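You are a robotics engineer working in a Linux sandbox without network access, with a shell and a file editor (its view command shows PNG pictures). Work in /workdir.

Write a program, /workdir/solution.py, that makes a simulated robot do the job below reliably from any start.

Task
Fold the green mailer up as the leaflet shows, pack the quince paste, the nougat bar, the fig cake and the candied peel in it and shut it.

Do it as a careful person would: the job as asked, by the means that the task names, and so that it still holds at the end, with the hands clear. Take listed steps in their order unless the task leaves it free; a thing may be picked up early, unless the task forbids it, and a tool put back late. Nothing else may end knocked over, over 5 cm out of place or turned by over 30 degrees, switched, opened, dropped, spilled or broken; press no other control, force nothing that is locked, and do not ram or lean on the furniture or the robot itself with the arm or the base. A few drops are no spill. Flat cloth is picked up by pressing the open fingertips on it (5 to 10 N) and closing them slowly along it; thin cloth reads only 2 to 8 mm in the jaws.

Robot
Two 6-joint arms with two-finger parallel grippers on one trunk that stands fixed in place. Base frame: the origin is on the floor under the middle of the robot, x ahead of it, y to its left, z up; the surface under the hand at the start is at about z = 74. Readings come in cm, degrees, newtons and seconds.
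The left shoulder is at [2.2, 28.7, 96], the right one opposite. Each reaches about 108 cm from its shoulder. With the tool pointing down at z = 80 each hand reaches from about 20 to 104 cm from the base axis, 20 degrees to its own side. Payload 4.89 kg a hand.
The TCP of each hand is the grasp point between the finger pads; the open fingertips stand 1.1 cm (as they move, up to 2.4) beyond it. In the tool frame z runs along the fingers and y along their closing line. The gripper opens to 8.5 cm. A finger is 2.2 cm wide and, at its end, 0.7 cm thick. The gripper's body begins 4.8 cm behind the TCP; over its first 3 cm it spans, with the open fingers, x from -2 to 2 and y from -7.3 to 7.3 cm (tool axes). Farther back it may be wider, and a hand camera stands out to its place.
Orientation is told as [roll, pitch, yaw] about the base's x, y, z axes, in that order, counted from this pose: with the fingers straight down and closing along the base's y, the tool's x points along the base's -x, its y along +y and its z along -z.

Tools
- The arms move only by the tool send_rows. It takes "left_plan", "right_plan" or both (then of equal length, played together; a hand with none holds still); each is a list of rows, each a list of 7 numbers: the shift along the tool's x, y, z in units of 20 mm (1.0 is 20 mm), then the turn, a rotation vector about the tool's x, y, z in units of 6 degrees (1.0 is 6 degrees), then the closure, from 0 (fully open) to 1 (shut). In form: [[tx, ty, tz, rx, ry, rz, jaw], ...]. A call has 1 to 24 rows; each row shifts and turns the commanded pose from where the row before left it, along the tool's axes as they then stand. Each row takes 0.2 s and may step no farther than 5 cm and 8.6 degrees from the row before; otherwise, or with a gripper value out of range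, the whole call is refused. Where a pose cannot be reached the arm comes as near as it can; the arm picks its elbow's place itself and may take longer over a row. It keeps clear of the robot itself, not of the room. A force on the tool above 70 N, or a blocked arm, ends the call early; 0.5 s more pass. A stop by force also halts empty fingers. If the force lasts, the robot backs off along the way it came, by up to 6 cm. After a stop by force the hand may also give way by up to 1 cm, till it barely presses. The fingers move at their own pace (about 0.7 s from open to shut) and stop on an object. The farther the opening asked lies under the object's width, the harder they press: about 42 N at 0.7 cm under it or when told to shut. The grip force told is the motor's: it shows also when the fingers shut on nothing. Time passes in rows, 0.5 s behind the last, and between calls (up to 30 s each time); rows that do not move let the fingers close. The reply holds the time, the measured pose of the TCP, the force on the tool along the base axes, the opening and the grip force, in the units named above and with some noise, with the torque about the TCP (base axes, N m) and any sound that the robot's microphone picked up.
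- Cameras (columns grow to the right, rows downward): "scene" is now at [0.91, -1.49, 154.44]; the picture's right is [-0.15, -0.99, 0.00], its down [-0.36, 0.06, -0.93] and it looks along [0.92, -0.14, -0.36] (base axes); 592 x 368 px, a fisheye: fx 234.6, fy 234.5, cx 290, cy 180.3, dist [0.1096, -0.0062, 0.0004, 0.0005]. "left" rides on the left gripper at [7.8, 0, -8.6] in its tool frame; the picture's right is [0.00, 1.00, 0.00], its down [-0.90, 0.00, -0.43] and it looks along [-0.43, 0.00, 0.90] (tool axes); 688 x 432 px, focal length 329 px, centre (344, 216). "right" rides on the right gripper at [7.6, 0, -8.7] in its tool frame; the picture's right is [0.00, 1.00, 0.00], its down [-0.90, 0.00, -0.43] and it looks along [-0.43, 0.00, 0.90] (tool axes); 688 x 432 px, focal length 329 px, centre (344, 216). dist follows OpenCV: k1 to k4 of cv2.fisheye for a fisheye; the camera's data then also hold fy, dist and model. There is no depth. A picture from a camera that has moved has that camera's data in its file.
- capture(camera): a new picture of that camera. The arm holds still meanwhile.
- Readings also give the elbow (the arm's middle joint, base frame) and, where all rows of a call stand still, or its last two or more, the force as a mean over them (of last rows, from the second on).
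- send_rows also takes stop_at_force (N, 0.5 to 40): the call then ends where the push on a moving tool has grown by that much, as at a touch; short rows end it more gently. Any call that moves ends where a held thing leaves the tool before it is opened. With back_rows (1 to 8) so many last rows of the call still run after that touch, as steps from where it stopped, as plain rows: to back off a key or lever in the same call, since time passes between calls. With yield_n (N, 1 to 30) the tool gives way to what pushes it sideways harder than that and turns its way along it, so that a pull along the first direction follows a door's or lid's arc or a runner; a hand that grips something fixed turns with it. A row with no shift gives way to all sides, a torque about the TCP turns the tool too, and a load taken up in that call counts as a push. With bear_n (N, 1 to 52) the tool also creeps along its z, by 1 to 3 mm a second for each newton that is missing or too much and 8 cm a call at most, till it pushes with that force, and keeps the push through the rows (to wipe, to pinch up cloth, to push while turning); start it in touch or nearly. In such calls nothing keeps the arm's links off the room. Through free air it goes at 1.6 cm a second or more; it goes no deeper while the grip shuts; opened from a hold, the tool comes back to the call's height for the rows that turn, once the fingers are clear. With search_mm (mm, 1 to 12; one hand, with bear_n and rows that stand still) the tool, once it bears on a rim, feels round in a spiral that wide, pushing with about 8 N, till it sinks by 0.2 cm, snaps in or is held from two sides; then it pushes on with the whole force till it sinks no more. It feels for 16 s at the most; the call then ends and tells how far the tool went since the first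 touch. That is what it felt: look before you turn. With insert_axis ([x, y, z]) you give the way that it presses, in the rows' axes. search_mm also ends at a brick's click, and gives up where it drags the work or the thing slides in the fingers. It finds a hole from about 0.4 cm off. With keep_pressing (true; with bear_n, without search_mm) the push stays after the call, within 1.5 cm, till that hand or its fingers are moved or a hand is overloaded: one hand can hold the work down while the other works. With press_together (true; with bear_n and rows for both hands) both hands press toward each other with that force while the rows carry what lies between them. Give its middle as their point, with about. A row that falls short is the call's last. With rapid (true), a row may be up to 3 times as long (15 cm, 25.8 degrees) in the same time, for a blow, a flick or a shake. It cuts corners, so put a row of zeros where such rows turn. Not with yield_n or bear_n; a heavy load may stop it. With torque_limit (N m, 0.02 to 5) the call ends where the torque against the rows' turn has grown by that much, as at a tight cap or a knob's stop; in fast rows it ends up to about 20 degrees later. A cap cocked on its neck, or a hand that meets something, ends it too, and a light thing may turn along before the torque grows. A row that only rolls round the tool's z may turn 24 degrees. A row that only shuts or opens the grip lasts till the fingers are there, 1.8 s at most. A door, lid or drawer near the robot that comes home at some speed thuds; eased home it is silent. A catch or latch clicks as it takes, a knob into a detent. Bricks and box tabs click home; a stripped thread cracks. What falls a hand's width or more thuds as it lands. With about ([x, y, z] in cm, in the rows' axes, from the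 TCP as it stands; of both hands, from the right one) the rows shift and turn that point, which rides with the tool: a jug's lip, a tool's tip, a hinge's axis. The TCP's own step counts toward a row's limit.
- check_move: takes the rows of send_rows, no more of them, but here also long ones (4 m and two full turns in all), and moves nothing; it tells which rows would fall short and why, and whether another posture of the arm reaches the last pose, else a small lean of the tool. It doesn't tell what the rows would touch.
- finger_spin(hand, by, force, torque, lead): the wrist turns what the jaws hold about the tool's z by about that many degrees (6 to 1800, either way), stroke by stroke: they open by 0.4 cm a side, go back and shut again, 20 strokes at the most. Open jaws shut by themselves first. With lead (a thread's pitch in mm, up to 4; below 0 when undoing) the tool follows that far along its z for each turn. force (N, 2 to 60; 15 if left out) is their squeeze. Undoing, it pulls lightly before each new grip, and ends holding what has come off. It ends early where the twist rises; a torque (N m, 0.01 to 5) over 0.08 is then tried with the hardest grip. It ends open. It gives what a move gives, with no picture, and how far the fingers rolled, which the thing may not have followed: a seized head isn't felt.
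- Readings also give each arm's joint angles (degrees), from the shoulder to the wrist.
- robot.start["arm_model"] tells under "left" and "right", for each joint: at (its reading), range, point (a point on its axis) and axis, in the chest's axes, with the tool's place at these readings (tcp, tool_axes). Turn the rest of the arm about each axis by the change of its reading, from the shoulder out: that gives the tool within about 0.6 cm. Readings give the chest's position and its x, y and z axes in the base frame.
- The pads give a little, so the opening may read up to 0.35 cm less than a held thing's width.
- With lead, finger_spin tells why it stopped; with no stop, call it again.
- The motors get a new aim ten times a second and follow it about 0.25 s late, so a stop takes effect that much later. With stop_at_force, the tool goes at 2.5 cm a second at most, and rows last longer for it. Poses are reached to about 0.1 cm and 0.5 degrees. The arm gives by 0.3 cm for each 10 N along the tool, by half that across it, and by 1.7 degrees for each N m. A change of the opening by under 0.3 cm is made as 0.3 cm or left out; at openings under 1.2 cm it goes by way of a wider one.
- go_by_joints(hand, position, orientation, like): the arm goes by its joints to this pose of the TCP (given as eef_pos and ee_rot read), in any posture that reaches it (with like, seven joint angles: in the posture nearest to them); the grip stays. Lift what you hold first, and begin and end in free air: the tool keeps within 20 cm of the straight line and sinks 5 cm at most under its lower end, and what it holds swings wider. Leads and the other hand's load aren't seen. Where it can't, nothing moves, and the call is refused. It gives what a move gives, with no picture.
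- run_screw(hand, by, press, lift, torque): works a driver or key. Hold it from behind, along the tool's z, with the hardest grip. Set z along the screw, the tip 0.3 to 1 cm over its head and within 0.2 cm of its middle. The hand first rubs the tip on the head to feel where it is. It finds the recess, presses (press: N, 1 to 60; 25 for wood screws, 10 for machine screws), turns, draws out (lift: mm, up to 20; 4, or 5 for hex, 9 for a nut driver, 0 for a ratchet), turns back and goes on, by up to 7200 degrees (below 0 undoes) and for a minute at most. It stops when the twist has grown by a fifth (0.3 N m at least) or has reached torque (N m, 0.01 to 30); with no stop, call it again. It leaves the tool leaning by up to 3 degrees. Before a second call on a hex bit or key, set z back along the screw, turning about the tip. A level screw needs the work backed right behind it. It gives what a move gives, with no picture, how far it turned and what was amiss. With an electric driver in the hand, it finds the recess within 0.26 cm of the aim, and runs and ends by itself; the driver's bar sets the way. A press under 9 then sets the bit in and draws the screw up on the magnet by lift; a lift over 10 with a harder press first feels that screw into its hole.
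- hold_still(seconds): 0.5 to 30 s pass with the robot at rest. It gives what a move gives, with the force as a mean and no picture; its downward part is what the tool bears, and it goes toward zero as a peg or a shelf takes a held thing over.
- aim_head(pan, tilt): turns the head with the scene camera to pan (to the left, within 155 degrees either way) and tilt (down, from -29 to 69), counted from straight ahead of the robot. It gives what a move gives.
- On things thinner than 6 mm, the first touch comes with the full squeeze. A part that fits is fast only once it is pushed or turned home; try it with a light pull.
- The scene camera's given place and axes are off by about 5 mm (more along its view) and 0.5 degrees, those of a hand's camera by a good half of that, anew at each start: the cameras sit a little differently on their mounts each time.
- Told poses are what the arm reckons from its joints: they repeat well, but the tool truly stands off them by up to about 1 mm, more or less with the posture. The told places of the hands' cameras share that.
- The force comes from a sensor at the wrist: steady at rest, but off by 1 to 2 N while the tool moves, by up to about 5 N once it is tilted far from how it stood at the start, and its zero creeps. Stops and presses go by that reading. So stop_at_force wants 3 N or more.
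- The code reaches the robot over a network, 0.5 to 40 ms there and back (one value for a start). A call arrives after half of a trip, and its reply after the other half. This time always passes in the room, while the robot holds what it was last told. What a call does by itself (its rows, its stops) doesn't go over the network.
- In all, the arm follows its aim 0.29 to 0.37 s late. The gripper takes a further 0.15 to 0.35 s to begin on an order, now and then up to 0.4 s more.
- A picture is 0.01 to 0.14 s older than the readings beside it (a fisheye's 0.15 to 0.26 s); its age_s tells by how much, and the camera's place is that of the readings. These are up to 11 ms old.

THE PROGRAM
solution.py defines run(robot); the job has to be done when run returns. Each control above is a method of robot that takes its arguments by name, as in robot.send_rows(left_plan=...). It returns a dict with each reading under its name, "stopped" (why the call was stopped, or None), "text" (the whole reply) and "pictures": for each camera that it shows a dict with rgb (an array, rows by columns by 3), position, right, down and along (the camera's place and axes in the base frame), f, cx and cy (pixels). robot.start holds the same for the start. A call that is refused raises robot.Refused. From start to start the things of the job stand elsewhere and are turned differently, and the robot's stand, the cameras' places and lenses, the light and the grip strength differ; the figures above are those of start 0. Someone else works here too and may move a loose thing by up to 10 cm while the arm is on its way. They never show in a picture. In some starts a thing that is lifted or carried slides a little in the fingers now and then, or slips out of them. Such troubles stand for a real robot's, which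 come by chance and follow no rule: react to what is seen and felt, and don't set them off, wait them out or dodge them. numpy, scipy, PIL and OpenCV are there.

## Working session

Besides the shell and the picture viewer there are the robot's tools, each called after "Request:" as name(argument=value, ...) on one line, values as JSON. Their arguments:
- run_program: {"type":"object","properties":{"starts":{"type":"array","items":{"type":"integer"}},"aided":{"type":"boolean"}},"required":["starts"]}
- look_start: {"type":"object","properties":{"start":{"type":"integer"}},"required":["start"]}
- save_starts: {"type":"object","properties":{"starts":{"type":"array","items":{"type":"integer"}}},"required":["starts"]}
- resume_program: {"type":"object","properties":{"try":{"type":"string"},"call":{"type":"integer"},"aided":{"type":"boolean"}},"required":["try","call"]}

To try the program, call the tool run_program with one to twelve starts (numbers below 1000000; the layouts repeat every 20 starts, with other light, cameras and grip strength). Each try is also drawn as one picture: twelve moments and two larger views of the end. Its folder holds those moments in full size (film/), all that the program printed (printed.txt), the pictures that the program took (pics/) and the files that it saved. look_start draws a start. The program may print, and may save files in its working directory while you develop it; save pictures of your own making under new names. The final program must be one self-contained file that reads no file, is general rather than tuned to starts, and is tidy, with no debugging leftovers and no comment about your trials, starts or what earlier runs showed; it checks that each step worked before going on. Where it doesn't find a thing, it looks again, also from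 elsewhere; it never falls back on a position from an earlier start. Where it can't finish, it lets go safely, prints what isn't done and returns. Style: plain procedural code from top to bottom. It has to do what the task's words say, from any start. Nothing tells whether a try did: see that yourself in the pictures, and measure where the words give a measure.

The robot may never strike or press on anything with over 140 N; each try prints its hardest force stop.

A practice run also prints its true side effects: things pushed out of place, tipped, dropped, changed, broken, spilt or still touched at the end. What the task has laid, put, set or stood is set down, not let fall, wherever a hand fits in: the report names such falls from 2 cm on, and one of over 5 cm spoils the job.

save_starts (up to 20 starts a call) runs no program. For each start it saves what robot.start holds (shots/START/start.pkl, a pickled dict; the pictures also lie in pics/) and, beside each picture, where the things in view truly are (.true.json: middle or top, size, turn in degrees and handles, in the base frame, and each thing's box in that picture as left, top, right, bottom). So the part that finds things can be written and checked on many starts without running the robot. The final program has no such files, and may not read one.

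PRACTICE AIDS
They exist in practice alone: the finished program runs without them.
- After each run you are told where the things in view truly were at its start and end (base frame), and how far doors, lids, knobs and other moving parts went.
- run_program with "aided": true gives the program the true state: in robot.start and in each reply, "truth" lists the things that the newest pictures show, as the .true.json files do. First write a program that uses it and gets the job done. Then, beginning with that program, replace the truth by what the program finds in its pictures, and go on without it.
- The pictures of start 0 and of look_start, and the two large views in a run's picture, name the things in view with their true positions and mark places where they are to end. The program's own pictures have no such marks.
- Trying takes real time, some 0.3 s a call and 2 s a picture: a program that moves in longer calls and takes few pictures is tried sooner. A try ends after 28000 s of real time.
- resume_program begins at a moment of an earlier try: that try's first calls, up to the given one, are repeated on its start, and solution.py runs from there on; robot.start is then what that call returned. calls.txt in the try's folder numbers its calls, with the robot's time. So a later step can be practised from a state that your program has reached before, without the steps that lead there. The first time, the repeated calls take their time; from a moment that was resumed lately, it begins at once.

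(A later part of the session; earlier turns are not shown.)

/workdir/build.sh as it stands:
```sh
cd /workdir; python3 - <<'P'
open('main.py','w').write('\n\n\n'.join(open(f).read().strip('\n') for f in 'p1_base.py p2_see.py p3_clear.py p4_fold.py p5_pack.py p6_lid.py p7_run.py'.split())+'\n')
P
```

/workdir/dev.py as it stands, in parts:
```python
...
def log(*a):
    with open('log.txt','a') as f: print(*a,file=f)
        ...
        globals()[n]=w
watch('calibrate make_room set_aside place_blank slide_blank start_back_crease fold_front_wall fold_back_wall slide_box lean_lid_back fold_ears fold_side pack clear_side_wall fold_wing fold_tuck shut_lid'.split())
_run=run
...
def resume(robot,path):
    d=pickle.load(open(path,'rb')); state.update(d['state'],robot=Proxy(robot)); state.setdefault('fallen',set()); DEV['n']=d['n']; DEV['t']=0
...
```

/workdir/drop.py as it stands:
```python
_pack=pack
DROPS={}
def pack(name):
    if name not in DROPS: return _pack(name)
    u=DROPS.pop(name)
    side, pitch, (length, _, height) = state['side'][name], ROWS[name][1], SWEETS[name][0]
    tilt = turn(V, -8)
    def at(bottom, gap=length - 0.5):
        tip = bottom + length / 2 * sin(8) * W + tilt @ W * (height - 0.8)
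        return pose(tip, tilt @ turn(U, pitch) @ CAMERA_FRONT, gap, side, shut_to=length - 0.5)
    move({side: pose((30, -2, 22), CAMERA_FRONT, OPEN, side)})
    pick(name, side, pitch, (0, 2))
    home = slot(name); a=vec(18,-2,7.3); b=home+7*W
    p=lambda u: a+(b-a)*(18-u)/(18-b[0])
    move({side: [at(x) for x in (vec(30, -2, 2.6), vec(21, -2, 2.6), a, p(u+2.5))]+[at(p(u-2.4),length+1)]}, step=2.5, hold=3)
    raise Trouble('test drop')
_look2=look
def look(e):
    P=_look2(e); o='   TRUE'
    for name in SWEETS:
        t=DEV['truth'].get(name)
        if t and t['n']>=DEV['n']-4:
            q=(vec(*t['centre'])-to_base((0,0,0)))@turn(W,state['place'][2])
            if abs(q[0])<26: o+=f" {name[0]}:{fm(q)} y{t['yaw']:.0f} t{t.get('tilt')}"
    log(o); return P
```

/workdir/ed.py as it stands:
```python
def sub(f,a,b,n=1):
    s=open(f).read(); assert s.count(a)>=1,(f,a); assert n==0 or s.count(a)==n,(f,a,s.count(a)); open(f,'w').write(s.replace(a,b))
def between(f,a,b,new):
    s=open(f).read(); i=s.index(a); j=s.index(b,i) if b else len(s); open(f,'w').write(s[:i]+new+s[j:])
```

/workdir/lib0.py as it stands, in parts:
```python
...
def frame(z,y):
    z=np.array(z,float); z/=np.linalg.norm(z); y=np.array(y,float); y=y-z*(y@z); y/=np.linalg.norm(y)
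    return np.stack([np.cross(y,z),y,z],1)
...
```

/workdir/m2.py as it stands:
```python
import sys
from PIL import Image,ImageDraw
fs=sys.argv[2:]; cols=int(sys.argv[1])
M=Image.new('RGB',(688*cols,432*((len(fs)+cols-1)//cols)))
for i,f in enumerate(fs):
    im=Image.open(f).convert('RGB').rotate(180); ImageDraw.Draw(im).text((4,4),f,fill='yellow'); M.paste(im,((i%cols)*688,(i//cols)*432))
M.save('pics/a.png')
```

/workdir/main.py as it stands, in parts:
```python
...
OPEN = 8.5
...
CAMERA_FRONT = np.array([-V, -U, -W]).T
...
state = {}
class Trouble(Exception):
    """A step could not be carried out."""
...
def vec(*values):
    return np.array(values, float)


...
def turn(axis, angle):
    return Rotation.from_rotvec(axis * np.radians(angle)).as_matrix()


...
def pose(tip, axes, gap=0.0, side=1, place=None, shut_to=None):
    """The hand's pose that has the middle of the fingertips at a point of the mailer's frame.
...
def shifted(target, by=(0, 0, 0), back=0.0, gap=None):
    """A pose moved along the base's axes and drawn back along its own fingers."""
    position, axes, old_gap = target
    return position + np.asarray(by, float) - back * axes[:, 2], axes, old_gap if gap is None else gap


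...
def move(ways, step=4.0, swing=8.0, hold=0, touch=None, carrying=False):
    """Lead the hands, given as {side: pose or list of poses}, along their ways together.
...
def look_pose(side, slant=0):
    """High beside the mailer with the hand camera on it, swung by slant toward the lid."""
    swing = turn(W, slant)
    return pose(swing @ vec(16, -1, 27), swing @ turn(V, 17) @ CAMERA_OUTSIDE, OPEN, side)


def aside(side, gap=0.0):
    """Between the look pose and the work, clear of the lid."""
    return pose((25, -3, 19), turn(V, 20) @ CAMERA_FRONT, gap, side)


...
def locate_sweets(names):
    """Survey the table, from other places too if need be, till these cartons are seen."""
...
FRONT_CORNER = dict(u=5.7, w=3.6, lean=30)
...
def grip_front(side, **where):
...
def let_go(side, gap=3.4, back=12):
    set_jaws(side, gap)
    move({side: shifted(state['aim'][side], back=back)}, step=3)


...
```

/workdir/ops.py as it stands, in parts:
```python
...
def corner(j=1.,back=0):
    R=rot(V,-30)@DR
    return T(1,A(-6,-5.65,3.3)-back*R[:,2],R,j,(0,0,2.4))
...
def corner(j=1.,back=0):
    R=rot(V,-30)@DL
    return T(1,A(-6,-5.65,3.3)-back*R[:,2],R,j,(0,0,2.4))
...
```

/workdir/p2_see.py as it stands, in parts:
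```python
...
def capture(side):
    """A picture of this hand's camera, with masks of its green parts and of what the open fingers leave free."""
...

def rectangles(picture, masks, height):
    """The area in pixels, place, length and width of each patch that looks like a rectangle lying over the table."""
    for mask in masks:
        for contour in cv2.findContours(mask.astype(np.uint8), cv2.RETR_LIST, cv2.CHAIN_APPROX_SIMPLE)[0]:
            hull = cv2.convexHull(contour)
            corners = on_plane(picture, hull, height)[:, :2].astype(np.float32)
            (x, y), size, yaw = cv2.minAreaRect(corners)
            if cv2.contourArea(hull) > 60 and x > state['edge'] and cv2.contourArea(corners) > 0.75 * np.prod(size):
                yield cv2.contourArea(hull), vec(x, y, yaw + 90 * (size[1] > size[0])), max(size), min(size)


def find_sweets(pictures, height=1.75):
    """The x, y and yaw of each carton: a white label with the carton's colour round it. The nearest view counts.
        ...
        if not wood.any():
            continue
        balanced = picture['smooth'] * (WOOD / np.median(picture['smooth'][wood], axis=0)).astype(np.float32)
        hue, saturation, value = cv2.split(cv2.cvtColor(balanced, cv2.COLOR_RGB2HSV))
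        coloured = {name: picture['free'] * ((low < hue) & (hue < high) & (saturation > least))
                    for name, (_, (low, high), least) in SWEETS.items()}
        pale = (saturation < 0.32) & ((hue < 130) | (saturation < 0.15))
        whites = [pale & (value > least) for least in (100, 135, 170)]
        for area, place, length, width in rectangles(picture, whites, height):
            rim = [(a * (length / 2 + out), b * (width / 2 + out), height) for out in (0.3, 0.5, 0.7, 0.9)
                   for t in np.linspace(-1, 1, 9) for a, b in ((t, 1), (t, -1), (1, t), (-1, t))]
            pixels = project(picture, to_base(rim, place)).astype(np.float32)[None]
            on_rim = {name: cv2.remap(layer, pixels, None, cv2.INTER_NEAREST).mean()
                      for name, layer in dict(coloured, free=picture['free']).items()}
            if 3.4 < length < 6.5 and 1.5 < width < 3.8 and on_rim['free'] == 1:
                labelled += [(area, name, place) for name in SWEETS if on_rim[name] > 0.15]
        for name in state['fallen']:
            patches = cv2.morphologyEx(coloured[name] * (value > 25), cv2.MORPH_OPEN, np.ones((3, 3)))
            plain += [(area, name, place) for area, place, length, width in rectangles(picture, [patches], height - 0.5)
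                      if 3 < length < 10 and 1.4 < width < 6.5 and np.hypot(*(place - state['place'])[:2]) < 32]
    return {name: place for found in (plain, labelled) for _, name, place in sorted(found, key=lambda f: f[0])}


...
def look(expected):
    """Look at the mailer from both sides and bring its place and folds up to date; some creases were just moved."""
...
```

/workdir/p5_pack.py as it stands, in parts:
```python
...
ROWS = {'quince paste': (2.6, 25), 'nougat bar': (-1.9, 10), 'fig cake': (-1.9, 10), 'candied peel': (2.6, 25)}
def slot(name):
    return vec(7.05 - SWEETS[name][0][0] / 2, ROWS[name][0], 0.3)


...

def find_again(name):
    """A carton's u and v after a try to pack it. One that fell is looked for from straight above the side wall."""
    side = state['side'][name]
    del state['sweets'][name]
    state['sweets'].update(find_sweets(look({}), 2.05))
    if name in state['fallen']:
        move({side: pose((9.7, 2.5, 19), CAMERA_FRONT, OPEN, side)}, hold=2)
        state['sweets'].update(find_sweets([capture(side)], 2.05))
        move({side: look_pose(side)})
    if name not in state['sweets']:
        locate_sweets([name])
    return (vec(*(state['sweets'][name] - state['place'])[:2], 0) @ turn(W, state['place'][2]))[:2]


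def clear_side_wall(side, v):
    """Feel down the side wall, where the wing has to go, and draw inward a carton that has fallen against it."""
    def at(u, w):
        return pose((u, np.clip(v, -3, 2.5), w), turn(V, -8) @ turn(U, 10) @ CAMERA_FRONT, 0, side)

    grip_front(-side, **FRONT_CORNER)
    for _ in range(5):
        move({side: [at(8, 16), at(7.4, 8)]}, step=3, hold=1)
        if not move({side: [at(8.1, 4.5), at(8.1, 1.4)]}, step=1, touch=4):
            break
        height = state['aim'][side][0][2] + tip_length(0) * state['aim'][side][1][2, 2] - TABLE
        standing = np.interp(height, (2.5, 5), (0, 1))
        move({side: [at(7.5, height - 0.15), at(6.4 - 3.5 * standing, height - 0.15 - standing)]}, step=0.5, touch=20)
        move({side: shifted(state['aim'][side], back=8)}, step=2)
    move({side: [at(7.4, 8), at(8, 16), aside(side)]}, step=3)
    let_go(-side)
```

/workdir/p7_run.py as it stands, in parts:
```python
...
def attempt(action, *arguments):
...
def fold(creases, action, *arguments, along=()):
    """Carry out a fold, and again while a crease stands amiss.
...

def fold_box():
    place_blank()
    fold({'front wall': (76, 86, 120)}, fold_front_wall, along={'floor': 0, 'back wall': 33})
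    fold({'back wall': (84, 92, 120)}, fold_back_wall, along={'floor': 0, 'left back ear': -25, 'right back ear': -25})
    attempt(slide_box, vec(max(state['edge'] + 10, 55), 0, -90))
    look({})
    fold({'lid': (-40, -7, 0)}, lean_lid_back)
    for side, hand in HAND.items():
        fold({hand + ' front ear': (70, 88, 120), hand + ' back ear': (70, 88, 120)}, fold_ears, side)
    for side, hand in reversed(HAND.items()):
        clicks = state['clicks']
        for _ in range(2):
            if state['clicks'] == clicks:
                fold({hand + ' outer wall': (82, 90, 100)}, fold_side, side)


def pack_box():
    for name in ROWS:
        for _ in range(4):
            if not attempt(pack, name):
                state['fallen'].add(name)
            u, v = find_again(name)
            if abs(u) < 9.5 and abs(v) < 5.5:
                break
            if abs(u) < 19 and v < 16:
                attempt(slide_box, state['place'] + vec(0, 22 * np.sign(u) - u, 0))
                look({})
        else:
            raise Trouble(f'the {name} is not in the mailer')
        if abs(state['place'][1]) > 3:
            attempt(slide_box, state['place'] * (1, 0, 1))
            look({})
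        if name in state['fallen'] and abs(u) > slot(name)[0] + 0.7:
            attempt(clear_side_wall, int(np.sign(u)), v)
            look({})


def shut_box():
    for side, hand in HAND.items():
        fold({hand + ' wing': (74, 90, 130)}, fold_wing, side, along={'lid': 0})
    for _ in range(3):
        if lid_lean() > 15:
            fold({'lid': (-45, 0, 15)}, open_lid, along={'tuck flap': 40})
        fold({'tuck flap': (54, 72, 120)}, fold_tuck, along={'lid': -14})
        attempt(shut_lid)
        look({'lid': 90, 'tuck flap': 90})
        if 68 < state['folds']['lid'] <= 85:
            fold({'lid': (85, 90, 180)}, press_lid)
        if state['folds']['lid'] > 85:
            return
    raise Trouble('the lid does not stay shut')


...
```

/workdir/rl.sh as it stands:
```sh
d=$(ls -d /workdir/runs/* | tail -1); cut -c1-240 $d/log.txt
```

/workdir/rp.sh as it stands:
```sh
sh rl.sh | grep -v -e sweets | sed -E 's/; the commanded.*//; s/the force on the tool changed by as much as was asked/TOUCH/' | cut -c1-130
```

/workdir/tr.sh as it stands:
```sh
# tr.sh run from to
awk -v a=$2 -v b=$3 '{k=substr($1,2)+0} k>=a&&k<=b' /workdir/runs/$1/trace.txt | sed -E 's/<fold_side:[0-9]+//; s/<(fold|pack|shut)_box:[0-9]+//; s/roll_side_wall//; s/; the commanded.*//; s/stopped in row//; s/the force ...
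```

```bash
cd /workdir && grep -A3 "^#301" runs/076_start304/log.txt | grep sweets | cut -c1-200; ls runs/076_start304/pics | grep png | head -40 | tr '\n' ' '; grep -n capture runs/076_start304/calls.txt | sed -n '1,200p' | awk '$2>540 && $2<720' | tr '\n' ' ' | cut -c1-900
```

```text
#301 sweets n:50 3 135(-2.0 -2.0 34) q:56 4 91(-0.2 -0.3 0) c:56 -36 35(0.1 0.7 1)
#303 sweets q:56 4 91(0.0 0.1 -0)
294_scene.png 297_left.png 304_left.png 307_right.png 308_left.png 310_right.png 311_left.png 314_left.png 325_right.png 326_left.png 328_scene.png 330_left.png 334_left.png 345_right.png 346_left.png 348_scene.png 350_left.png 358_right.png 359_left.png 361_scene.png 364_left.png 366_left.png 369_right.png 370_left.png 372_right.png 373_left.png 375_left.png 378_right.png 379_left.png 381_right.png 382_left.png 385_left.png 388_right.png 389_left.png 391_right.png 392_left.png 394_left.png 397_right.png 398_left.png 400_right.png 279:279 552.0 s capture 280:280 552.0 s capture 282:282 554.2 s capture 284:284 557.7 s capture 288:288 566.9 s capture 298:298 587.3 s capture 299:299 587.3 s capture 301:301 592.1 s capture 303:303 595.5 s capture 311:311 611.2 s capture 312:312 611.2 s capture 314:314 613.4 s capture 317:317 621.7 s capture 319:319 626.8 s capture 322:322 631.7 s capture 323:323 631.7 s capture 325:325 634.0 s capture 326:326 634.0 s capture 328:328 637.3 s capture 331:331 641.2 s capture 332:332 641.2 s capture 334:334 643.5 s capture 335:335 643.5 s capture 337:337 646.9 s capture 340:340 650.8 s capture 341:341 650.8 s capture 343:343 653.1 s capture 344:344 653.1 s capture 346:346 656.5 s capture 349:349 660.4 s capture 350:350 660.4 s capture 352:352 662.7 s capture 353:353 662.7 s capture 358:358 670.3 s capture 359:359 670.4 s capture 361:361 672.8 s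 capture 363:363 676.3 s capture 367:367 686.
```

```bash
cd /workdir && p=runs/076_start304/pics; python3 m2.py 2 $p/334_left.png $p/350_left.png $p/345_right.png $p/346_left.png
```

```text
(no output)
```

View /workdir/pics/a.png

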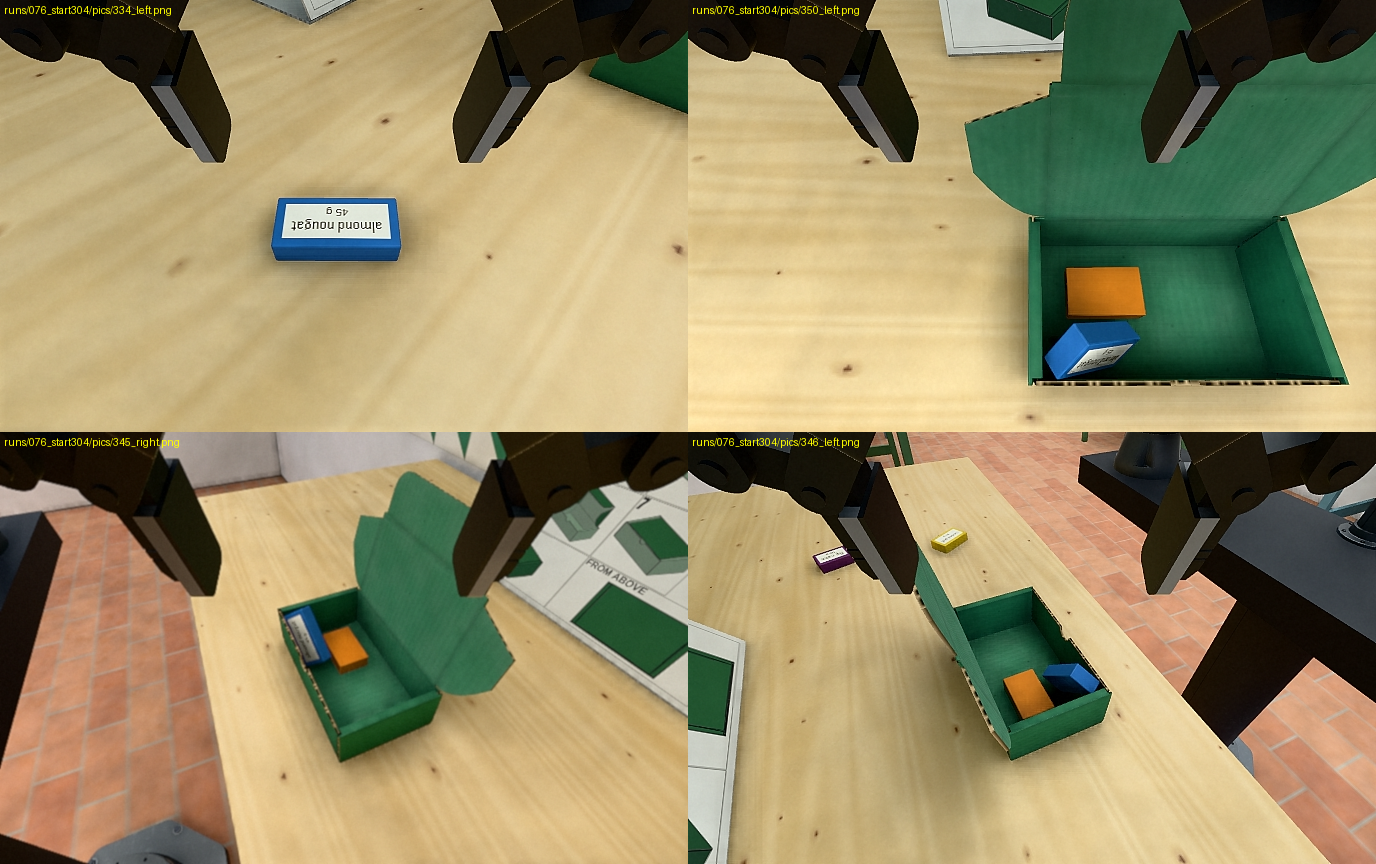

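```bash
cd /workdir && python3 - <<'P'
from ed import *
sub('p2_see.py','def rectangles(picture, masks, height):','def rectangles(picture, masks, height, fill):')
sub('p2_see.py','cv2.contourArea(corners) > 0.75 * np.prod(size)','cv2.contourArea(corners) > fill * np.prod(size)')
sub('p2_see.py','rectangles(picture, whites, height):','rectangles(picture, whites, height, 0.75):')
sub('p2_see.py',"""            patches = cv2.morphologyEx(coloured[name] * (value > 25), cv2.MORPH_OPEN, np.ones((3, 3)))
            plain += [(area, name, place) for area, place, length, width in rectangles(picture, [patches], height - 0.5)
""","""            mask = cv2.morphologyEx(coloured[name] * (value > 25), cv2.MORPH_OPEN, np.ones((3, 3)))
            plain += [(area, name, place) for area, place, length, width in rectangles(picture, [mask], 1.6, 0.55)
""")
between('p5_pack.py','def find_again(',None,'''def find_again(name):
    """A carton's place in the mailer's frame. One that fell is looked for from straight above the side wall, too."""
    side = state['side'][name]
    del state['sweets'][name]
    state['sweets'].update(find_sweets(look({}), 2.05))
    if name in state['fallen']:
        move({side: pose((9.7, 2.5, 19), CAMERA_FRONT, OPEN, side)}, hold=2)
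        state['sweets'].update(find_sweets([capture(side)], 2.05))
        move({side: look_pose(side)})
    if name not in state['sweets']:
        locate_sweets([name])
    return vec(*(state['sweets'][name] - state['place'])[:2], 0) @ turn(W, state['place'][2])


def seat(name, middle):
    """Draw a carton that fell into the box toward its corner with a fingertip, which also lays it flat.

    Tells whether it already lay flat there.
    """
    side, axes = state['side'][name], turn(V, -8) @ turn(U, ROWS[name][1]) @ CAMERA_FRONT
    way = (slot(name) - middle * (side, 1, 1)) * (1, 1, 0)
    heading = way / np.linalg.norm(way)
    tip = np.clip(middle * (side, 1, 1) - 1.2 * heading, (-7, -4, 0), (7.8, 3.6, 0))
    over = pose(tip + 8.5 * W, axes, 0, side)
    move({side: [shifted(over, 8 * W), over]}, step=3, hold=1)
    move({side: shifted(over, -7 * W)}, step=1, touch=4)
    tip[2] = 8.5 + state['aim'][side][0][2] - over[0][2] - 0.15
    flat = tip[2] < 2.9
    seated = flat and np.linalg.norm(way) < 0.8
    if not seated:
        end = tip + (way if flat else 4.5 * heading - W)
        move({side: [pose(point, axes, 0, side) for point in (tip + 0.4 * heading, end)]}, step=0.5, touch=15)
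    move({side: [shifted(state['aim'][side], 13 * W), aside(side)]}, step=3)
    state['seated'] = seated
''')
between('p7_run.py','def pack_box(','def shut_box(','''def shift_box(y):
    attempt(slide_box, vec(state['place'][0], y, state['place'][2]))
    look({})


def pack_box():
    for name in ROWS:
        for _ in range(4):
            if not attempt(pack, name):
                state['fallen'].add(name)
            u, v, _ = find_again(name)
            if abs(u) < 9.5 and abs(v) < 6.5:
                break
            if abs(u) < 19 and v < 16:
                shift_box(state['place'][1] + 22 * np.sign(u) - u)
        else:
            raise Trouble(f'the {name} is not in the mailer')
        for _ in range(4 * (name in state['fallen'])):
            if attempt(seat, name, find_again(name)) and state['seated']:
                break
        if abs(state['place'][1]) > 3:
            shift_box(0)


''')
P
sh build.sh; awk 'length>120' p*.py; sed -i 's/pack clear_side_wall fold_wing/pack seat fold_wing/' dev.py
cat > solution.py <<'P'
exec(compile(open('/workdir/dev.py').read(),'dev.py','exec'))
exec(open('/workdir/drop.py').read())
def run(robot):
    resume(robot,'/workdir/runs/073_start304/s0249_pack.pkl')
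    DROPS.update(zip(ROWS,(7.5,8.5,8,7)))
    try: pack_box(); shut_box()
    except Exception: log(traceback.format_exc()[-600:])
P
```

```text
(no output)
```

Request:
resume_program(try="073_start304", call=249, aided=true)

```text
start 304: the program ran to its end; ended at 1208 s after 341 calls; force stops 0; side effects: gift quince was dropped, not set down; gift figs was dropped, not set down; quince paste was let fall 6 cm into its place; nougat bar was let fall 3 cm into its place; fig cake was let fall 6 cm into its place; candied peel was let fall 2 cm into its place; picture: runs/077_start304/film.png
truly, at the start (base frame, cm): green mailer middle [54.4, -8.0, 74.1], turned -87.0 degrees; quince paste middle [74.0, 30.1, 74.9], turned -173.0 degrees; green mailer inside top [54.8, -8.0, 74.3], turned -87.0 degrees; nougat bar middle [69.8, 16.0, 74.8], turned 44.0 degrees; fig cake middle [83.1, -26.7, 74.9], turned 17.0 degrees; candied peel middle [55.7, -36.5, 74.8], turned 34.0 degrees; green mailer left inner wall middle [53.4, 11.1, 74.1], turned to 0.0 degrees (shut 90.0, open 0.0); green mailer left wall top middle [53.5, 7.9, 74.1], turned to 0.0 degrees (shut 90.0, open 0.0); green mailer left outer wall middle [53.7, 4.7, 74.1], turned to -0.0 degrees (shut 90.0, open 0.0); green mailer right inner wall middle [55.4, -27.2, 74.1], turned to 0.0 degrees (shut 90.0, open 0.0); green mailer right wall top middle [55.2, -24.0, 74.1], turned to 0.0 degrees (shut 90.0, open 0.0); green mailer left back ear middle [62.1, 4.4, 74.1], turned to 0.0 degrees (shut 90.0, open 0.0); green mailer left front ear middle [45.3, 3.5, 74.1], turned to -0.0 degrees (shut 90.0, open 0.0); green mailer right outer wall middle [55.1, -20.8, 74.1],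 turned to -0.0 degrees (shut 90.0, open 0.0); green mailer right back ear middle [63.4, -19.5, 74.1], turned to 0.0 degrees (shut 90.0, open 0.0); green mailer right front ear middle [46.6, -20.4, 74.1], turned to -0.0 degrees (shut 90.0, open 0.0)
truly, at the end (base frame, cm): green mailer right wall top middle [58.5, -8.3, 79.9], turned to 93.2 degrees (shut 90.0, open 0.0); green mailer left wall top middle [60.3, 10.6, 80.0], turned to 88.1 degrees (shut 90.0, open 0.0); green mailer right lid wing middle [58.4, -7.4, 78.5], turned to 93.1 degrees (shut 90.0, open 0.0); green mailer left lid wing middle [60.0, 9.8, 78.5], turned to 92.0 degrees (shut 90.0, open 0.0); green mailer right outer wall middle [58.5, -8.7, 77.1], turned to 89.5 degrees (shut 90.0, open 0.0); green mailer left outer wall middle [60.4, 11.0, 77.1], turned to 89.5 degrees (shut 90.0, open 0.0); green mailer lid middle [59.6, 1.1, 80.6], turned to 82.8 degrees (shut 90.0, open 0.0); green mailer tuck flap middle [54.1, 1.7, 78.6], turned to 95.8 degrees (shut 90.0, open 0.0); green mailer front wall middle [53.8, 1.7, 77.0], turned to 89.5 degrees (shut 90.0, open 0.0); green mailer back wall middle [65.0, 0.6, 77.1], turned to 90.7 degrees (shut 90.0, open 0.0); leaflet middle [96.9, 0.6, 87.3], turned -86.0 degrees
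truly, parts that move: green mailer left inner wall turns from 90 (shut) to 0 (open) degrees: 0 at the start, 0 to 91.2 on the way, 91.2 at the end; green mailer left wall top turns from 90 (shut) to 0 (open) degrees: 0 at the start, 0 to 88.4 on the way, 88.1 at the end; green mailer left outer wall turns from 90 (shut) to 0 (open) degrees: -0 at the start, -0 to 89.5 on the way, 89.5 at the end; green mailer right inner wall turns from 90 (shut) to 0 (open) degrees: 0 at the start, 0 to 86 on the way, 86 at the end; green mailer right wall top turns from 90 (shut) to 0 (open) degrees: 0 at the start, 0 to 93.5 on the way, 93.2 at the end; green mailer left back ear turns from 90 (shut) to 0 (open) degrees: 0 at the start, 0 to 89.5 on the way, 89.5 at the end; green mailer left front ear turns from 90 (shut) to 0 (open) degrees: -0 at the start, -0 to 89.5 on the way, 89.5 at the end; green mailer right outer wall turns from 90 (shut) to 0 (open) degrees: -0 at the start, -0 to 89.5 on the way, 89.5 at the end
Backing off: test drop
Backing off: test drop
Backing off: test drop
Backing off: test drop
```

```bash
cd /workdir && sh rp.sh | sed -E 's/ ag 0.*//; s/stopped in row//; s/<pack_box:[0-9]+//' 
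```

```text
#282 [553] look place 55.3 0.2 -88.6 err 0.07 0.15 0.4
   TRUE q:-3.6 1.0 1.2 y91 t180
#290 [564] look place 55.3 0.2 -88.8 err 0.06 0.18 0.2
   TRUE q:-3.6 1.0 1.2 y91 t180
  !! #295 seat:956  7 (left hand): TOUCH
#302 [589] look place 56.1 0.2 -89.1 err 0.10 0.13 -0.1
   TRUE q:-3.7 1.0 1.2 y91 t180
  !! #307 seat:956  7 (left hand): TOUCH
  !! #308 seat:962  4 (left hand): TOUCH
#314 [614] look place 57.0 0.3 -89.7 err 0.13 0.18 0.3
   TRUE q:-3.6 0.9 1.2 y90 t180
  !! #319 seat:956  7 (left hand): TOUCH
#326 [639] look place 57.8 0.3 -89.3 err 0.10 0.06 0.7
   TRUE q:-3.7 0.9 1.2 y90 t180
  !! #331 seat:956  7 (left hand): TOUCH
#349 [683] look place 58.5 0.4 -90.0 err 0.11 0.16 -0.0
   TRUE q:-3.6 1.0 1.2 y90 t180 n:-6.8 -3.5 5.0 y135 t83
#357 [697] look place 58.5 0.4 -89.9 err 0.07 0.18 0.1
   TRUE q:-3.6 1.0 1.2 y90 t180 n:-6.8 -3.5 5.0 y135 t83
  !! #362 seat:956  1 (left hand): TOUCH
  !! #363 seat:962  7 (left hand): TOUCH
#369 [722] look place 58.4 0.3 -89.5 err -0.04 0.15 0.5
   TRUE q:-3.5 1.2 1.2 y90 t180 n:-6.0 -3.2 5.0 y178 t97
  !! #374 seat:956  1 (left hand): TOUCH
  !! #375 seat:962  7 (left hand): TOUCH
#381 [749] look place 58.9 0.3 -91.4 err 0.14 0.15 0.6
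   TRUE q:-3.6 1.4 1.2 y86 t180 n:-2.1 -3.4 1.1 y-100 t180
  !! #386 seat:956  7 (left hand): TOUCH
#393 [775] look place 60.0 1.3 -92.6 err 0.17 0.12 0.4
   TRUE q:-3.6 1.4 1.2 y85 t180 n:-2.0 -3.4 1.1 y-101 t180
  !! #398 seat:956  7 (left hand): TOUCH
#417 [827] look place 60.2 1.5 -93.0 err 0.15 0.06 0.0
   TRUE q:-3.6 1.4 1.2 y85 t180 f:4.6 -2.1 1.2 y83 t180 n:-2.1 -3.4 1.1 y-102 t180
#425 [838] look place 60.1 1.4 -92.8 err 0.12 0.05 0.2
   TRUE q:-3.6 1.4 1.2 y85 t180 f:4.6 -2.1 1.2 y83 t180 n:-2.1 -3.3 1.1 y-102 t180
  !! #430 seat:956  7 (right hand): TOUCH
#448 [888] look place 60.2 1.4 -92.6 err 0.18 0.00 0.4
   TRUE q:-3.7 1.4 1.2 y85 t180 c:7.7 2.1 4.4 y-16 t80 f:4.5 -2.1 1.2 y83 t180 n:-2.1 -3.4 1.1 y-102 t180
#456 [904] look place 60.2 1.4 -92.1 err 0.21 -0.03 0.9
   TRUE q:-3.7 1.4 1.2 y85 t180 c:7.7 2.0 4.4 y-16 t80 f:4.5 -2.2 1.2 y83 t180 n:-2.2 -3.4 1.1 y-102 t180
  !! #461 seat:956  1 (right hand): TOUCH
#468 [931] look place 59.6 1.3 -95.0 err 0.14 0.05 -0.0
   TRUE q:-3.7 1.3 1.2 y83 t180 c:3.4 2.2 2.0 y69 t150 f:4.7 -2.5 1.2 y76 t180 n:-2.1 -3.4 1.1 y-104 t180
  !! #473 seat:956  7 (right hand): TOUCH
#480 [956] look place 59.7 1.3 -95.1 err 0.05 0.06 -0.1
   TRUE q:-3.7 1.3 1.2 y83 t180 c:4.4 2.2 1.1 y72 t180 f:4.7 -2.5 1.2 y76 t180 n:-2.0 -3.3 1.1 y-104 t180
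  !! #485 seat:956  7 (right hand): TOUCH
#500 [1008] look place 59.7 1.3 -95.5 err 0.06 0.21 -0.5
   TRUE q:-3.6 1.3 1.2 y83 t180 c:4.4 2.3 1.1 y72 t180 f:4.9 -2.6 1.2 y75 t180 n:-2.0 -3.5 1.1 y-102 t180
#514 [1045] look place 59.7 1.2 -95.4 err 0.11 0.15 -0.4
   TRUE q:-3.7 1.2 1.2 y83 t180 c:4.4 2.2 1.1 y72 t180 f:4.7 -2.9 1.2 y75 t180 n:-2.0 -3.6 1.1 y-100 t180
#533 [1085] look place 59.8 1.3 -95.3 err 0.15 0.20 0.7
   TRUE q:-3.6 1.2 1.2 y83 t180 c:4.4 2.2 1.1 y72 t180 f:4.8 -2.9 1.2 y75 t180 n:-2.0 -3.6 1.1 y-100 t180
  !! #552 shut_lid:1049<shut_box:1186  9 (right hand): the held thing left the tool
  !! #556 shut_lid:1053<shut_box:1186  10 (right hand): TOUCH
#563 [1145] look place 59.4 1.3 -94.8 err 0.00 0.10 0.2
   TRUE q:-3.6 1.4 1.2 y83 t180 c:4.4 2.3 1.1 y72 t180 f:4.8 -2.7 1.2 y75 t180 n:-2.0 -3.5 1.1 y-99 t180
  !! #565 press_lid:1061<shut_box:1189  14 (right hand): TOUCH
#572 [1166] look place 59.5 1.4 -94.9 err 0.08 0.16 0.1
   TRUE f:4.9 -2.8 1.2 y75 t180
  !! #574 press_lid:1061<shut_box:1189  13 (right hand): TOUCH
#581 [1187] look place 59.5 1.3 -95.0 err 0.09 0.11 0.0
   TRUE f:4.9 -2.8 1.2 y75 t180
  !! #583 press_lid:1061<shut_box:1189  14 (right hand): TOUCH
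#590 [1207] look place 59.5 1.3 -95.1 err 0.08 0.13 -0.1
   TRUE f:4.9 -2.7 1.2 y75 t180
Traceback (most recent call last):
  File "solution.py", line 6, in run
    try: pack_box(); shut_box()
                     ~~~~~~~~^^
  File "main.py", line 1189, in shut_box
  File "main.py", line 1120, in fold
<run_path>.Trouble: not folded as it should be: lid
```

```bash
cd /workdir && python3 - <<'P'
from ed import *
sub('p5_pack.py',"""    move({side: [shifted(over, 8 * W), over]}, step=3, hold=1)
""","""    grip_front(-side, **FRONT_CORNER)
    move({side: [shifted(over, 8 * W), over]}, step=3, hold=1)
""")
sub('p5_pack.py',"""    state['seated'] = seated
""","""    let_go(-side)
    state['seated'] = seated
""")
P
sh build.sh
```

```text
(no output)
```

Request:
resume_program(try="073_start304", call=249, aided=true)

```text
start 304: the program ran to its end; ended at 1587 s after 533 calls; force stops 0; side effects: gift quince was dropped, not set down; gift figs was dropped, not set down; quince paste was let fall 5 cm into its place; fig cake was let fall 6 cm into its place; candied peel was let fall 4 cm into its place; picture: runs/078_start304/film.png
truly, at the start (base frame, cm): green mailer middle [54.4, -8.0, 74.1], turned -87.0 degrees; quince paste middle [74.0, 30.1, 74.9], turned -173.0 degrees; green mailer inside top [54.8, -8.0, 74.3], turned -87.0 degrees; nougat bar middle [69.8, 16.0, 74.8], turned 44.0 degrees; fig cake middle [83.1, -26.7, 74.9], turned 17.0 degrees; candied peel middle [55.7, -36.5, 74.8], turned 34.0 degrees; green mailer left inner wall middle [53.4, 11.1, 74.1], turned to 0.0 degrees (shut 90.0, open 0.0); green mailer left wall top middle [53.5, 7.9, 74.1], turned to 0.0 degrees (shut 90.0, open 0.0); green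 mailer left outer wall middle [53.7, 4.7, 74.1], turned to -0.0 degrees (shut 90.0, open 0.0); green mailer right inner wall middle [55.4, -27.2, 74.1], turned to 0.0 degrees (shut 90.0, open 0.0); green mailer right wall top middle [55.2, -24.0, 74.1], turned to 0.0 degrees (shut 90.0, open 0.0); green mailer left back ear middle [62.1, 4.4, 74.1], turned to 0.0 degrees (shut 90.0, open 0.0); green mailer left front ear middle [45.3, 3.5, 74.1], turned to -0.0 degrees (shut 90.0, open 0.0); green mailer right outer wall middle [55.1, -20.8, 74.1], turned to -0.0 degrees (shut 90.0, open 0.0); green mailer right back ear middle [63.4, -19.5, 74.1], turned to 0.0 degrees (shut 90.0, open 0.0); green mailer right front ear middle [46.6, -20.4, 74.1], turned to -0.0 degrees (shut 90.0, open 0.0)
truly, at the end (base frame, cm): green mailer middle [57.2, 2.9, 74.2], turned -39.0 degrees; quince paste middle [55.6, 7.1, 75.2], turned 142.0 degrees; green mailer inside top [57.5, 3.2, 74.3], turned -39.0 degrees; nougat bar middle [53.0, 4.0, 75.1], turned -39.0 degrees; fig cake middle [58.6, -1.3, 75.2], turned 143.0 degrees; candied peel middle [62.2, 1.5, 77.5], turned 132.0 degrees; green mailer right lid wing middle [66.8, -0.7, 85.3], turned to 60.5 degrees (shut 90.0, open 0.0); green mailer left lid wing middle [52.2, 10.5, 85.3], turned to 91.1 degrees (shut 90.0, open 0.0); green mailer tuck flap middle [58.4, 4.3, 91.1], turned to 77.8 degrees (shut 90.0, open 0.0); green mailer lid middle [60.3, 6.8, 85.4], turned to 5.1 degrees (shut 90.0, open 0.0); green mailer right wall top middle [64.7, -3.0, 79.9], turned to 94.9 degrees (shut 90.0, open 0.0); green mailer left wall top middle [49.8, 8.9, 80.0], turned to 86.9 degrees (shut 90.0, open 0.0); green mailer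 right outer wall middle [64.9, -3.2, 77.1], turned to 89.5 degrees (shut 90.0, open 0.0); green mailer left outer wall middle [49.5, 9.1, 77.1], turned to 89.5 degrees (shut 90.0, open 0.0); green mailer right inner wall middle [64.4, -2.8, 77.0], turned to 84.3 degrees (shut 90.0, open 0.0); green mailer left inner wall middle [50.1, 8.6, 77.1], turned to 92.4 degrees (shut 90.0, open 0.0)
truly, parts that move: green mailer left inner wall turns from 90 (shut) to 0 (open) degrees: 0 at the start, 0 to 92.4 on the way, 92.4 at the end; green mailer left wall top turns from 90 (shut) to 0 (open) degrees: 0 at the start, 0 to 88.4 on the way, 86.9 at the end; green mailer left outer wall turns from 90 (shut) to 0 (open) degrees: -0 at the start, -0 to 90.4 on the way, 89.5 at the end; green mailer right inner wall turns from 90 (shut) to 0 (open) degrees: 0 at the start, 0 to 86.8 on the way, 84.3 at the end; green mailer right wall top turns from 90 (shut) to 0 (open) degrees: 0 at the start, 0 to 95.4 on the way, 94.9 at the end; green mailer left back ear turns from 90 (shut) to 0 (open) degrees: 0 at the start, 0 to 89.5 on the way, 89.5 at the end; green mailer left front ear turns from 90 (shut) to 0 (open) degrees: -0 at the start, -0 to 89.5 on the way, 89.5 at the end; green mailer right outer wall turns from 90 (shut) to 0 (open) degrees: -0 at the start, -0 to 89.5 on the way, 89.5 at the end
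Backing off: test drop
Backing off: test drop
Backing off: test drop
Backing off: test drop
Backing off: the lid met something on its way down
```

```bash
cd /workdir && sh rp.sh | sed -E 's/ err .*//; s/stopped in row//; s/<pack_box:[0-9]+//' | uniq -f1
```

```text
#282 [553] look place 55.2 0.1 -88.9
   TRUE q:-2.7 1.4 1.2 y90 t180
#290 [564] look place 55.2 0.1 -88.7
   TRUE q:-2.7 1.4 1.2 y90 t180
  !! #298 seat:957  7 (left hand): TOUCH
#307 [600] look place 55.3 0.2 -88.1
   TRUE q:-3.4 2.1 1.2 y91 t180
  !! #315 seat:957  7 (left hand): TOUCH
#334 [654] look place 55.4 0.2 -87.8
   TRUE q:-3.4 2.2 1.2 y91 t180 n:-15.4 -2.0 0.8 y-88 t180
#348 [678] look place 55.4 -6.4 -87.4
   TRUE q:-3.4 2.2 1.2 y91 t180 n:-22.0 -1.6 0.8 y-88 t180
#359 pack nougat bar
#364 [708] look place 55.4 -6.4 -87.4
   TRUE q:-3.4 2.2 1.2 y91 t180 n:-3.6 -1.6 1.1 y-88 t180
#372 [719] look place 55.4 -6.4 -87.3
   TRUE q:-3.4 2.2 1.2 y91 t180 n:-3.6 -1.6 1.1 y-88 t180
  !! #380 seat:957  7 (left hand): TOUCH
#394 [765] look place 55.6 -0.0 -87.1
   TRUE q:-3.4 2.1 1.2 y92 t180 n:-3.5 -1.7 1.1 y-87 t180
#411 [797] look place 55.5 -0.0 -87.1
   TRUE q:-3.4 2.1 1.2 y92 t180 f:3.2 -2.9 1.2 y94 t180 n:-3.5 -1.7 1.1 y-87 t180
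#419 [808] look place 55.5 -0.0 -86.9
   TRUE q:-3.4 2.1 1.2 y92 t180 f:3.1 -2.9 1.2 y94 t180 n:-3.5 -1.7 1.1 y-87 t180
  !! #427 seat:957  7 (left hand): TOUCH
#436 [844] look place 55.6 0.0 -86.6
   TRUE q:-3.4 2.2 1.2 y92 t180 f:3.9 -2.4 1.2 y94 t180 n:-3.6 -1.6 1.1 y-87 t180
  !! #444 seat:957  7 (right hand): TOUCH
#464 [904] look place 55.7 0.1 -86.2
   TRUE q:-3.4 2.1 1.2 y93 t180 c:4.8 1.8 3.5 y28 t90 f:4.0 -2.3 1.2 y95 t180 n:-3.5 -1.7 1.1 y-87 t180
#472 [915] look place 55.7 0.1 -85.7
   TRUE q:-3.4 2.1 1.2 y93 t180 c:4.8 1.8 3.5 y28 t90 f:3.9 -2.4 1.2 y95 t180 n:-3.5 -1.7 1.1 y-87 t180
  !! #480 seat:957  3 (right hand): TOUCH
  !! #481 seat:963  6 (right hand): TOUCH
#489 [949] look place 55.7 0.2 -85.0
   TRUE q:-3.5 2.2 1.2 y94 t180 c:4.8 1.9 3.5 y7 t90 f:3.9 -2.4 1.2 y96 t180 n:-3.6 -1.6 1.1 y-86 t180
  !! #497 seat:957  3 (right hand): TOUCH
  !! #498 seat:963  5 (right hand): TOUCH
#506 [982] look place 55.7 0.2 -84.5
   TRUE q:-3.4 2.1 1.2 y94 t180 c:4.8 1.8 3.5 y8 t90 f:3.9 -2.3 1.2 y96 t180 n:-3.6 -1.6 1.1 y-85 t180
  !! #514 seat:957  2 (left hand): TOUCH
  !! #515 seat:963  8 (right hand): TOUCH
#523 [1017] look place 55.7 0.3 -84.1
   TRUE q:-3.4 2.1 1.2 y95 t180 c:4.8 1.9 3.5 y8 t90 f:3.8 -2.4 1.2 y97 t180 n:-3.5 -1.6 1.1 y-85 t180
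  !! #531 seat:957  3 (right hand): TOUCH
  !! #532 seat:963  5 (right hand): TOUCH
#549 [1079] look place 55.7 0.4 -84.1
   TRUE q:-3.3 2.1 1.2 y95 t180 c:4.8 2.0 3.5 y11 t90 f:3.9 -2.4 1.2 y97 t180 n:-3.4 -1.8 1.1 y-84 t180
#563 [1117] look place 55.9 0.3 -83.9
   TRUE q:-3.4 2.1 1.2 y95 t180 c:4.8 2.0 3.5 y11 t90 f:4.0 -2.6 1.2 y97 t180 n:-3.5 -1.9 1.1 y-84 t180
#582 [1158] look place 55.9 0.4 -83.9
   TRUE q:-3.3 2.1 1.2 y95 t180 c:4.8 2.0 3.5 y11 t90 f:4.0 -2.7 1.2 y97 t180 n:-3.4 -2.0 1.1 y-84 t180
  !! #601 shut_lid:1051<shut_box:1188  8 (right hand): the held thing left the tool
  !! #605 shut_lid:1055<shut_box:1188  6 (right hand): TOUCH
#612 [1219] look place 54.9 0.2 -84.6
   TRUE q:-3.4 2.1 1.2 y94 t180 c:4.8 1.8 3.5 y177 t90 f:3.9 -2.6 1.2 y96 t180 n:-3.5 -1.9 1.1 y-86 t180
  !! #614 open_lid:1079<shut_box:1186  10 (left hand): TOUCH
#628 [1257] look place 58.6 2.2 -62.7
   TRUE q:-3.4 2.0 1.2 y116 t180 c:4.8 1.6 3.5 y-167 t90 f:3.9 -2.9 1.2 y117 t180 n:-3.6 -2.0 1.1 y-64 t180
  !! #630 open_lid:1079<shut_box:1186  10 (left hand): TOUCH
#640 [1290] look place 59.6 3.9 -52.7
   TRUE q:-3.5 2.0 1.2 y127 t180 c:4.7 1.7 3.5 y61 t90 f:3.8 -2.8 1.2 y128 t180 n:-3.7 -2.0 1.1 y-54 t180
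#658 [1328] look place 59.7 4.0 -52.5
   TRUE q:-3.5 2.0 1.2 y127 t180 c:4.8 1.5 3.5 y57 t90 f:3.8 -2.9 1.2 y127 t180 n:-3.5 -2.0 1.1 y-54 t180
  !! #680 shut_lid:1055<shut_box:1188  5 (right hand): TOUCH
#687 [1386] look place 59.2 3.6 -52.7
   TRUE q:-3.5 2.0 1.2 y127 t180 c:4.7 1.5 3.5 y-152 t90 f:3.8 -2.8 1.2 y127 t180 n:-3.7 -2.0 1.1 y-53 t180
  !! #689 open_lid:1079<shut_box:1186  10 (left hand): TOUCH
#699 [1419] look place 59.8 6.0 -40.6
   TRUE q:-3.5 2.0 1.2 y139 t180 c:4.7 1.5 3.5 y146 t90 f:3.9 -2.9 1.2 y139 t180 n:-3.6 -2.0 1.1 y-41 t180
#717 [1456] look place 59.7 6.1 -39.6
   TRUE q:-3.3 2.0 1.2 y139 t180 c:4.9 1.4 3.5 y76 t90 f:3.9 -2.9 1.2 y139 t180 n:-3.5 -2.0 1.1 y-41 t180
#735 [1495] look place 59.6 6.2 -38.5
   TRUE q:-3.3 2.0 1.2 y140 t180 c:4.9 1.4 3.5 y76 t90 f:3.9 -2.9 1.2 y141 t180 n:-3.4 -2.0 1.1 y-40 t180
#753 [1533] look place 59.6 6.4 -38.2
   TRUE q:-3.3 2.0 1.2 y141 t180 c:4.9 1.4 3.5 y76 t90 f:4.0 -3.0 1.2 y142 t180 n:-3.4 -2.1 1.1 y-39 t180
  !! #773 shut_lid:1052<shut_box:1188  6 (right hand): TOUCH
TROUBLE shut_lid the lid met something on its way down
  !! #774 back_off:1094<shut_box:1188  2 (right hand): TOUCH
#782 [1586] look place 57.3 3.3 -39.0
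   TRUE q:-3.7 1.9 1.2 y142 t180 c:4.9 1.7 3.5 y132 t90 f:3.9 -2.7 1.2 y143 t180 n:-3.8 -2.1 1.1 y-39 t180
Traceback (most recent call last):
  File "solution.py", line 6, in run
    try: pack_box(); shut_box()
                     ~~~~~~~~^^
  File "main.py", line 1194, in shut_box
<run_path>.Trouble: the lid does not stay shut
```

```bash
cd /workdir && python3 - <<'P'
from ed import *
between('p5_pack.py','def seat(',None,'''def seat(name):
    """Topple a carton that fell into the box with a fingertip, and draw it to its corner."""
    side, axes = state['side'][name], turn(V, -8) @ turn(U, ROWS[name][1]) @ CAMERA_FRONT
    for _ in range(4):
        middle = find_again(name) * (side, 1, 0)
        way = slot(name) * (1, 1, 0) - middle
        inward = (way - 4 * U) / np.linalg.norm(way - 4 * U)
        tip = np.clip(middle - inward, (-7, -4, 8.5), (7.8, 3.6, 8.5))
        over = pose(tip, axes, 0, side)
        grip_front(-side, **FRONT_CORNER)
        move({side: [shifted(over, 8 * W), over]}, step=3, hold=1)
        move({side: shifted(over, -7 * W)}, step=1, touch=4)
        tip[2] += state['aim'][side][0][2] - over[0][2] - 0.15
        flat = tip[2] < 2.9
        move({side: pose(tip + (way if flat else 4.5 * inward - 0.4 * W), axes, 0, side)}, step=0.5, touch=20)
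        move({side: [shifted(state['aim'][side], 13 * W), aside(side)]}, step=3)
        let_go(-side)
        if flat and np.linalg.norm(way) < 0.8:
            return
''')
between('p7_run.py','def shift_box(','def pack_box(','')
sub('p7_run.py','''def fold_box():''','''def place_box(y=0.0):
    """Slide the box square to the robot, well on the table and at this y."""
    attempt(slide_box, vec(max(state['edge'] + 10, 55), y, -90))
    look({})


def fold_box():''')
sub('p7_run.py','''    attempt(slide_box, vec(max(state['edge'] + 10, 55), 0, -90))
    look({})
    fold({'lid\'''','''    place_box()
    fold({'lid\'''')
sub('p7_run.py',"shift_box(state['place'][1]","place_box(state['place'][1]")
sub('p7_run.py',"""        for _ in range(4 * (name in state['fallen'])):
            if attempt(seat, name, find_again(name)) and state['seated']:
                break
        if abs(state['place'][1]) > 3:
            shift_box(0)
""","""        if not set_down:
            attempt(seat, name)
            look({})
        if abs(state['place'][1]) > 3:
            place_box()
""")
sub('p7_run.py',"""            if not attempt(pack, name):
""","""            set_down = attempt(pack, name)
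            if not set_down:
""")
sub('p7_run.py',"""along={'tuck flap': 40})
""","""along={'tuck flap': 40})
            place_box()
""")
P
sh build.sh; awk 'length>120' p*.py
cat > solution.py <<'P'
exec(compile(open('/workdir/dev.py').read(),'dev.py','exec'))
exec(open('/workdir/drop.py').read())
def run(robot):
    resume(robot,'/workdir/runs/073_start304/s0249_pack.pkl')
    DROPS.update(zip(ROWS,(6.5,7.2,8.7,7)))
    try: pack_box(); shut_box()
    except Exception: log(traceback.format_exc()[-600:])
P
```

```text
(no output)
```

Request:
resume_program(try="073_start304", call=249, aided=true)

```text
start 304: the program ran to its end; ended at 1347 s after 422 calls; force stops 0; side effects: gift quince was dropped, not set down; gift figs was dropped, not set down; quince paste was let fall 7 cm into its place; nougat bar was let fall 3 cm into its place; fig cake was let fall 7 cm into its place; picture: runs/079_start304/film.png
truly, at the start (base frame, cm): green mailer middle [54.4, -8.0, 74.1], turned -87.0 degrees; quince paste middle [74.0, 30.1, 74.9], turned -173.0 degrees; green mailer inside top [54.8, -8.0, 74.3], turned -87.0 degrees; nougat bar middle [69.8, 16.0, 74.8], turned 44.0 degrees; fig cake middle [83.1, -26.7, 74.9], turned 17.0 degrees; candied peel middle [55.7, -36.5, 74.8], turned 34.0 degrees; green mailer left inner wall middle [53.4, 11.1, 74.1], turned to 0.0 degrees (shut 90.0, open 0.0); green mailer left wall top middle [53.5, 7.9, 74.1], turned to 0.0 degrees (shut 90.0, open 0.0); green mailer left outer wall middle [53.7, 4.7, 74.1], turned to -0.0 degrees (shut 90.0, open 0.0); green mailer right inner wall middle [55.4, -27.2, 74.1], turned to 0.0 degrees (shut 90.0, open 0.0); green mailer right wall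 top middle [55.2, -24.0, 74.1], turned to 0.0 degrees (shut 90.0, open 0.0); green mailer left back ear middle [62.1, 4.4, 74.1], turned to 0.0 degrees (shut 90.0, open 0.0); green mailer left front ear middle [45.3, 3.5, 74.1], turned to -0.0 degrees (shut 90.0, open 0.0); green mailer right outer wall middle [55.1, -20.8, 74.1], turned to -0.0 degrees (shut 90.0, open 0.0); green mailer right back ear middle [63.4, -19.5, 74.1], turned to 0.0 degrees (shut 90.0, open 0.0); green mailer right front ear middle [46.6, -20.4, 74.1], turned to -0.0 degrees (shut 90.0, open 0.0)
truly, at the end (base frame, cm): green mailer middle [55.2, 0.4, 74.1], turned -83.0 degrees; green mailer right wall top middle [56.4, -9.0, 79.9], turned to 93.0 degrees (shut 90.0, open 0.0); green mailer left wall top middle [54.1, 9.9, 80.0], turned to 86.8 degrees (shut 90.0, open 0.0); green mailer right lid wing middle [56.0, -8.1, 78.9], turned to 93.2 degrees (shut 90.0, open 0.0); green mailer left lid wing middle [53.9, 9.0, 78.9], turned to 91.1 degrees (shut 90.0, open 0.0); green mailer right outer wall middle [56.4, -9.3, 77.1], turned to 89.5 degrees (shut 90.0, open 0.0); green mailer right inner wall middle [56.4, -8.6, 77.1], turned to 86.3 degrees (shut 90.0, open 0.0); green mailer left outer wall middle [54.1, 10.2, 77.1], turned to 89.5 degrees (shut 90.0, open 0.0); green mailer lid middle [55.5, 0.5, 81.0], turned to 78.4 degrees (shut 90.0, open 0.0); green mailer tuck flap middle [50.0, -0.2, 79.5], turned to 98.7 degrees (shut 90.0, open 0.0); green mailer front wall middle [49.6, -0.2, 77.0], turned to 89.7 degrees (shut 90.0, open 0.0); green mailer back wall middle [60.8, 1.1, 77.1], turned to 90.5 degrees (shut 90.0, open 0.0)
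truly, parts that move: green mailer left inner wall turns from 90 (shut) to 0 (open) degrees: 0 at the start, 0 to 92.5 on the way, 92.5 at the end; green mailer left wall top turns from 90 (shut) to 0 (open) degrees: 0 at the start, 0 to 88.4 on the way, 86.8 at the end; green mailer left outer wall turns from 90 (shut) to 0 (open) degrees: -0 at the start, -0 to 89.6 on the way, 89.5 at the end; green mailer right inner wall turns from 90 (shut) to 0 (open) degrees: 0 at the start, 0 to 86.3 on the way, 86.3 at the end; green mailer right wall top turns from 90 (shut) to 0 (open) degrees: 0 at the start, 0 to 93.5 on the way, 93 at the end; green mailer left back ear turns from 90 (shut) to 0 (open) degrees: 0 at the start, 0 to 89.5 on the way, 89.5 at the end; green mailer left front ear turns from 90 (shut) to 0 (open) degrees: -0 at the start, -0 to 89.5 on the way, 89.5 at the end; green mailer right outer wall turns from 90 (shut) to 0 (open) degrees: -0 at the start, -0 to 89.5 on the way, 89.5 at the end
Backing off: test drop
Backing off: test drop
Backing off: test drop
Backing off: test drop
```

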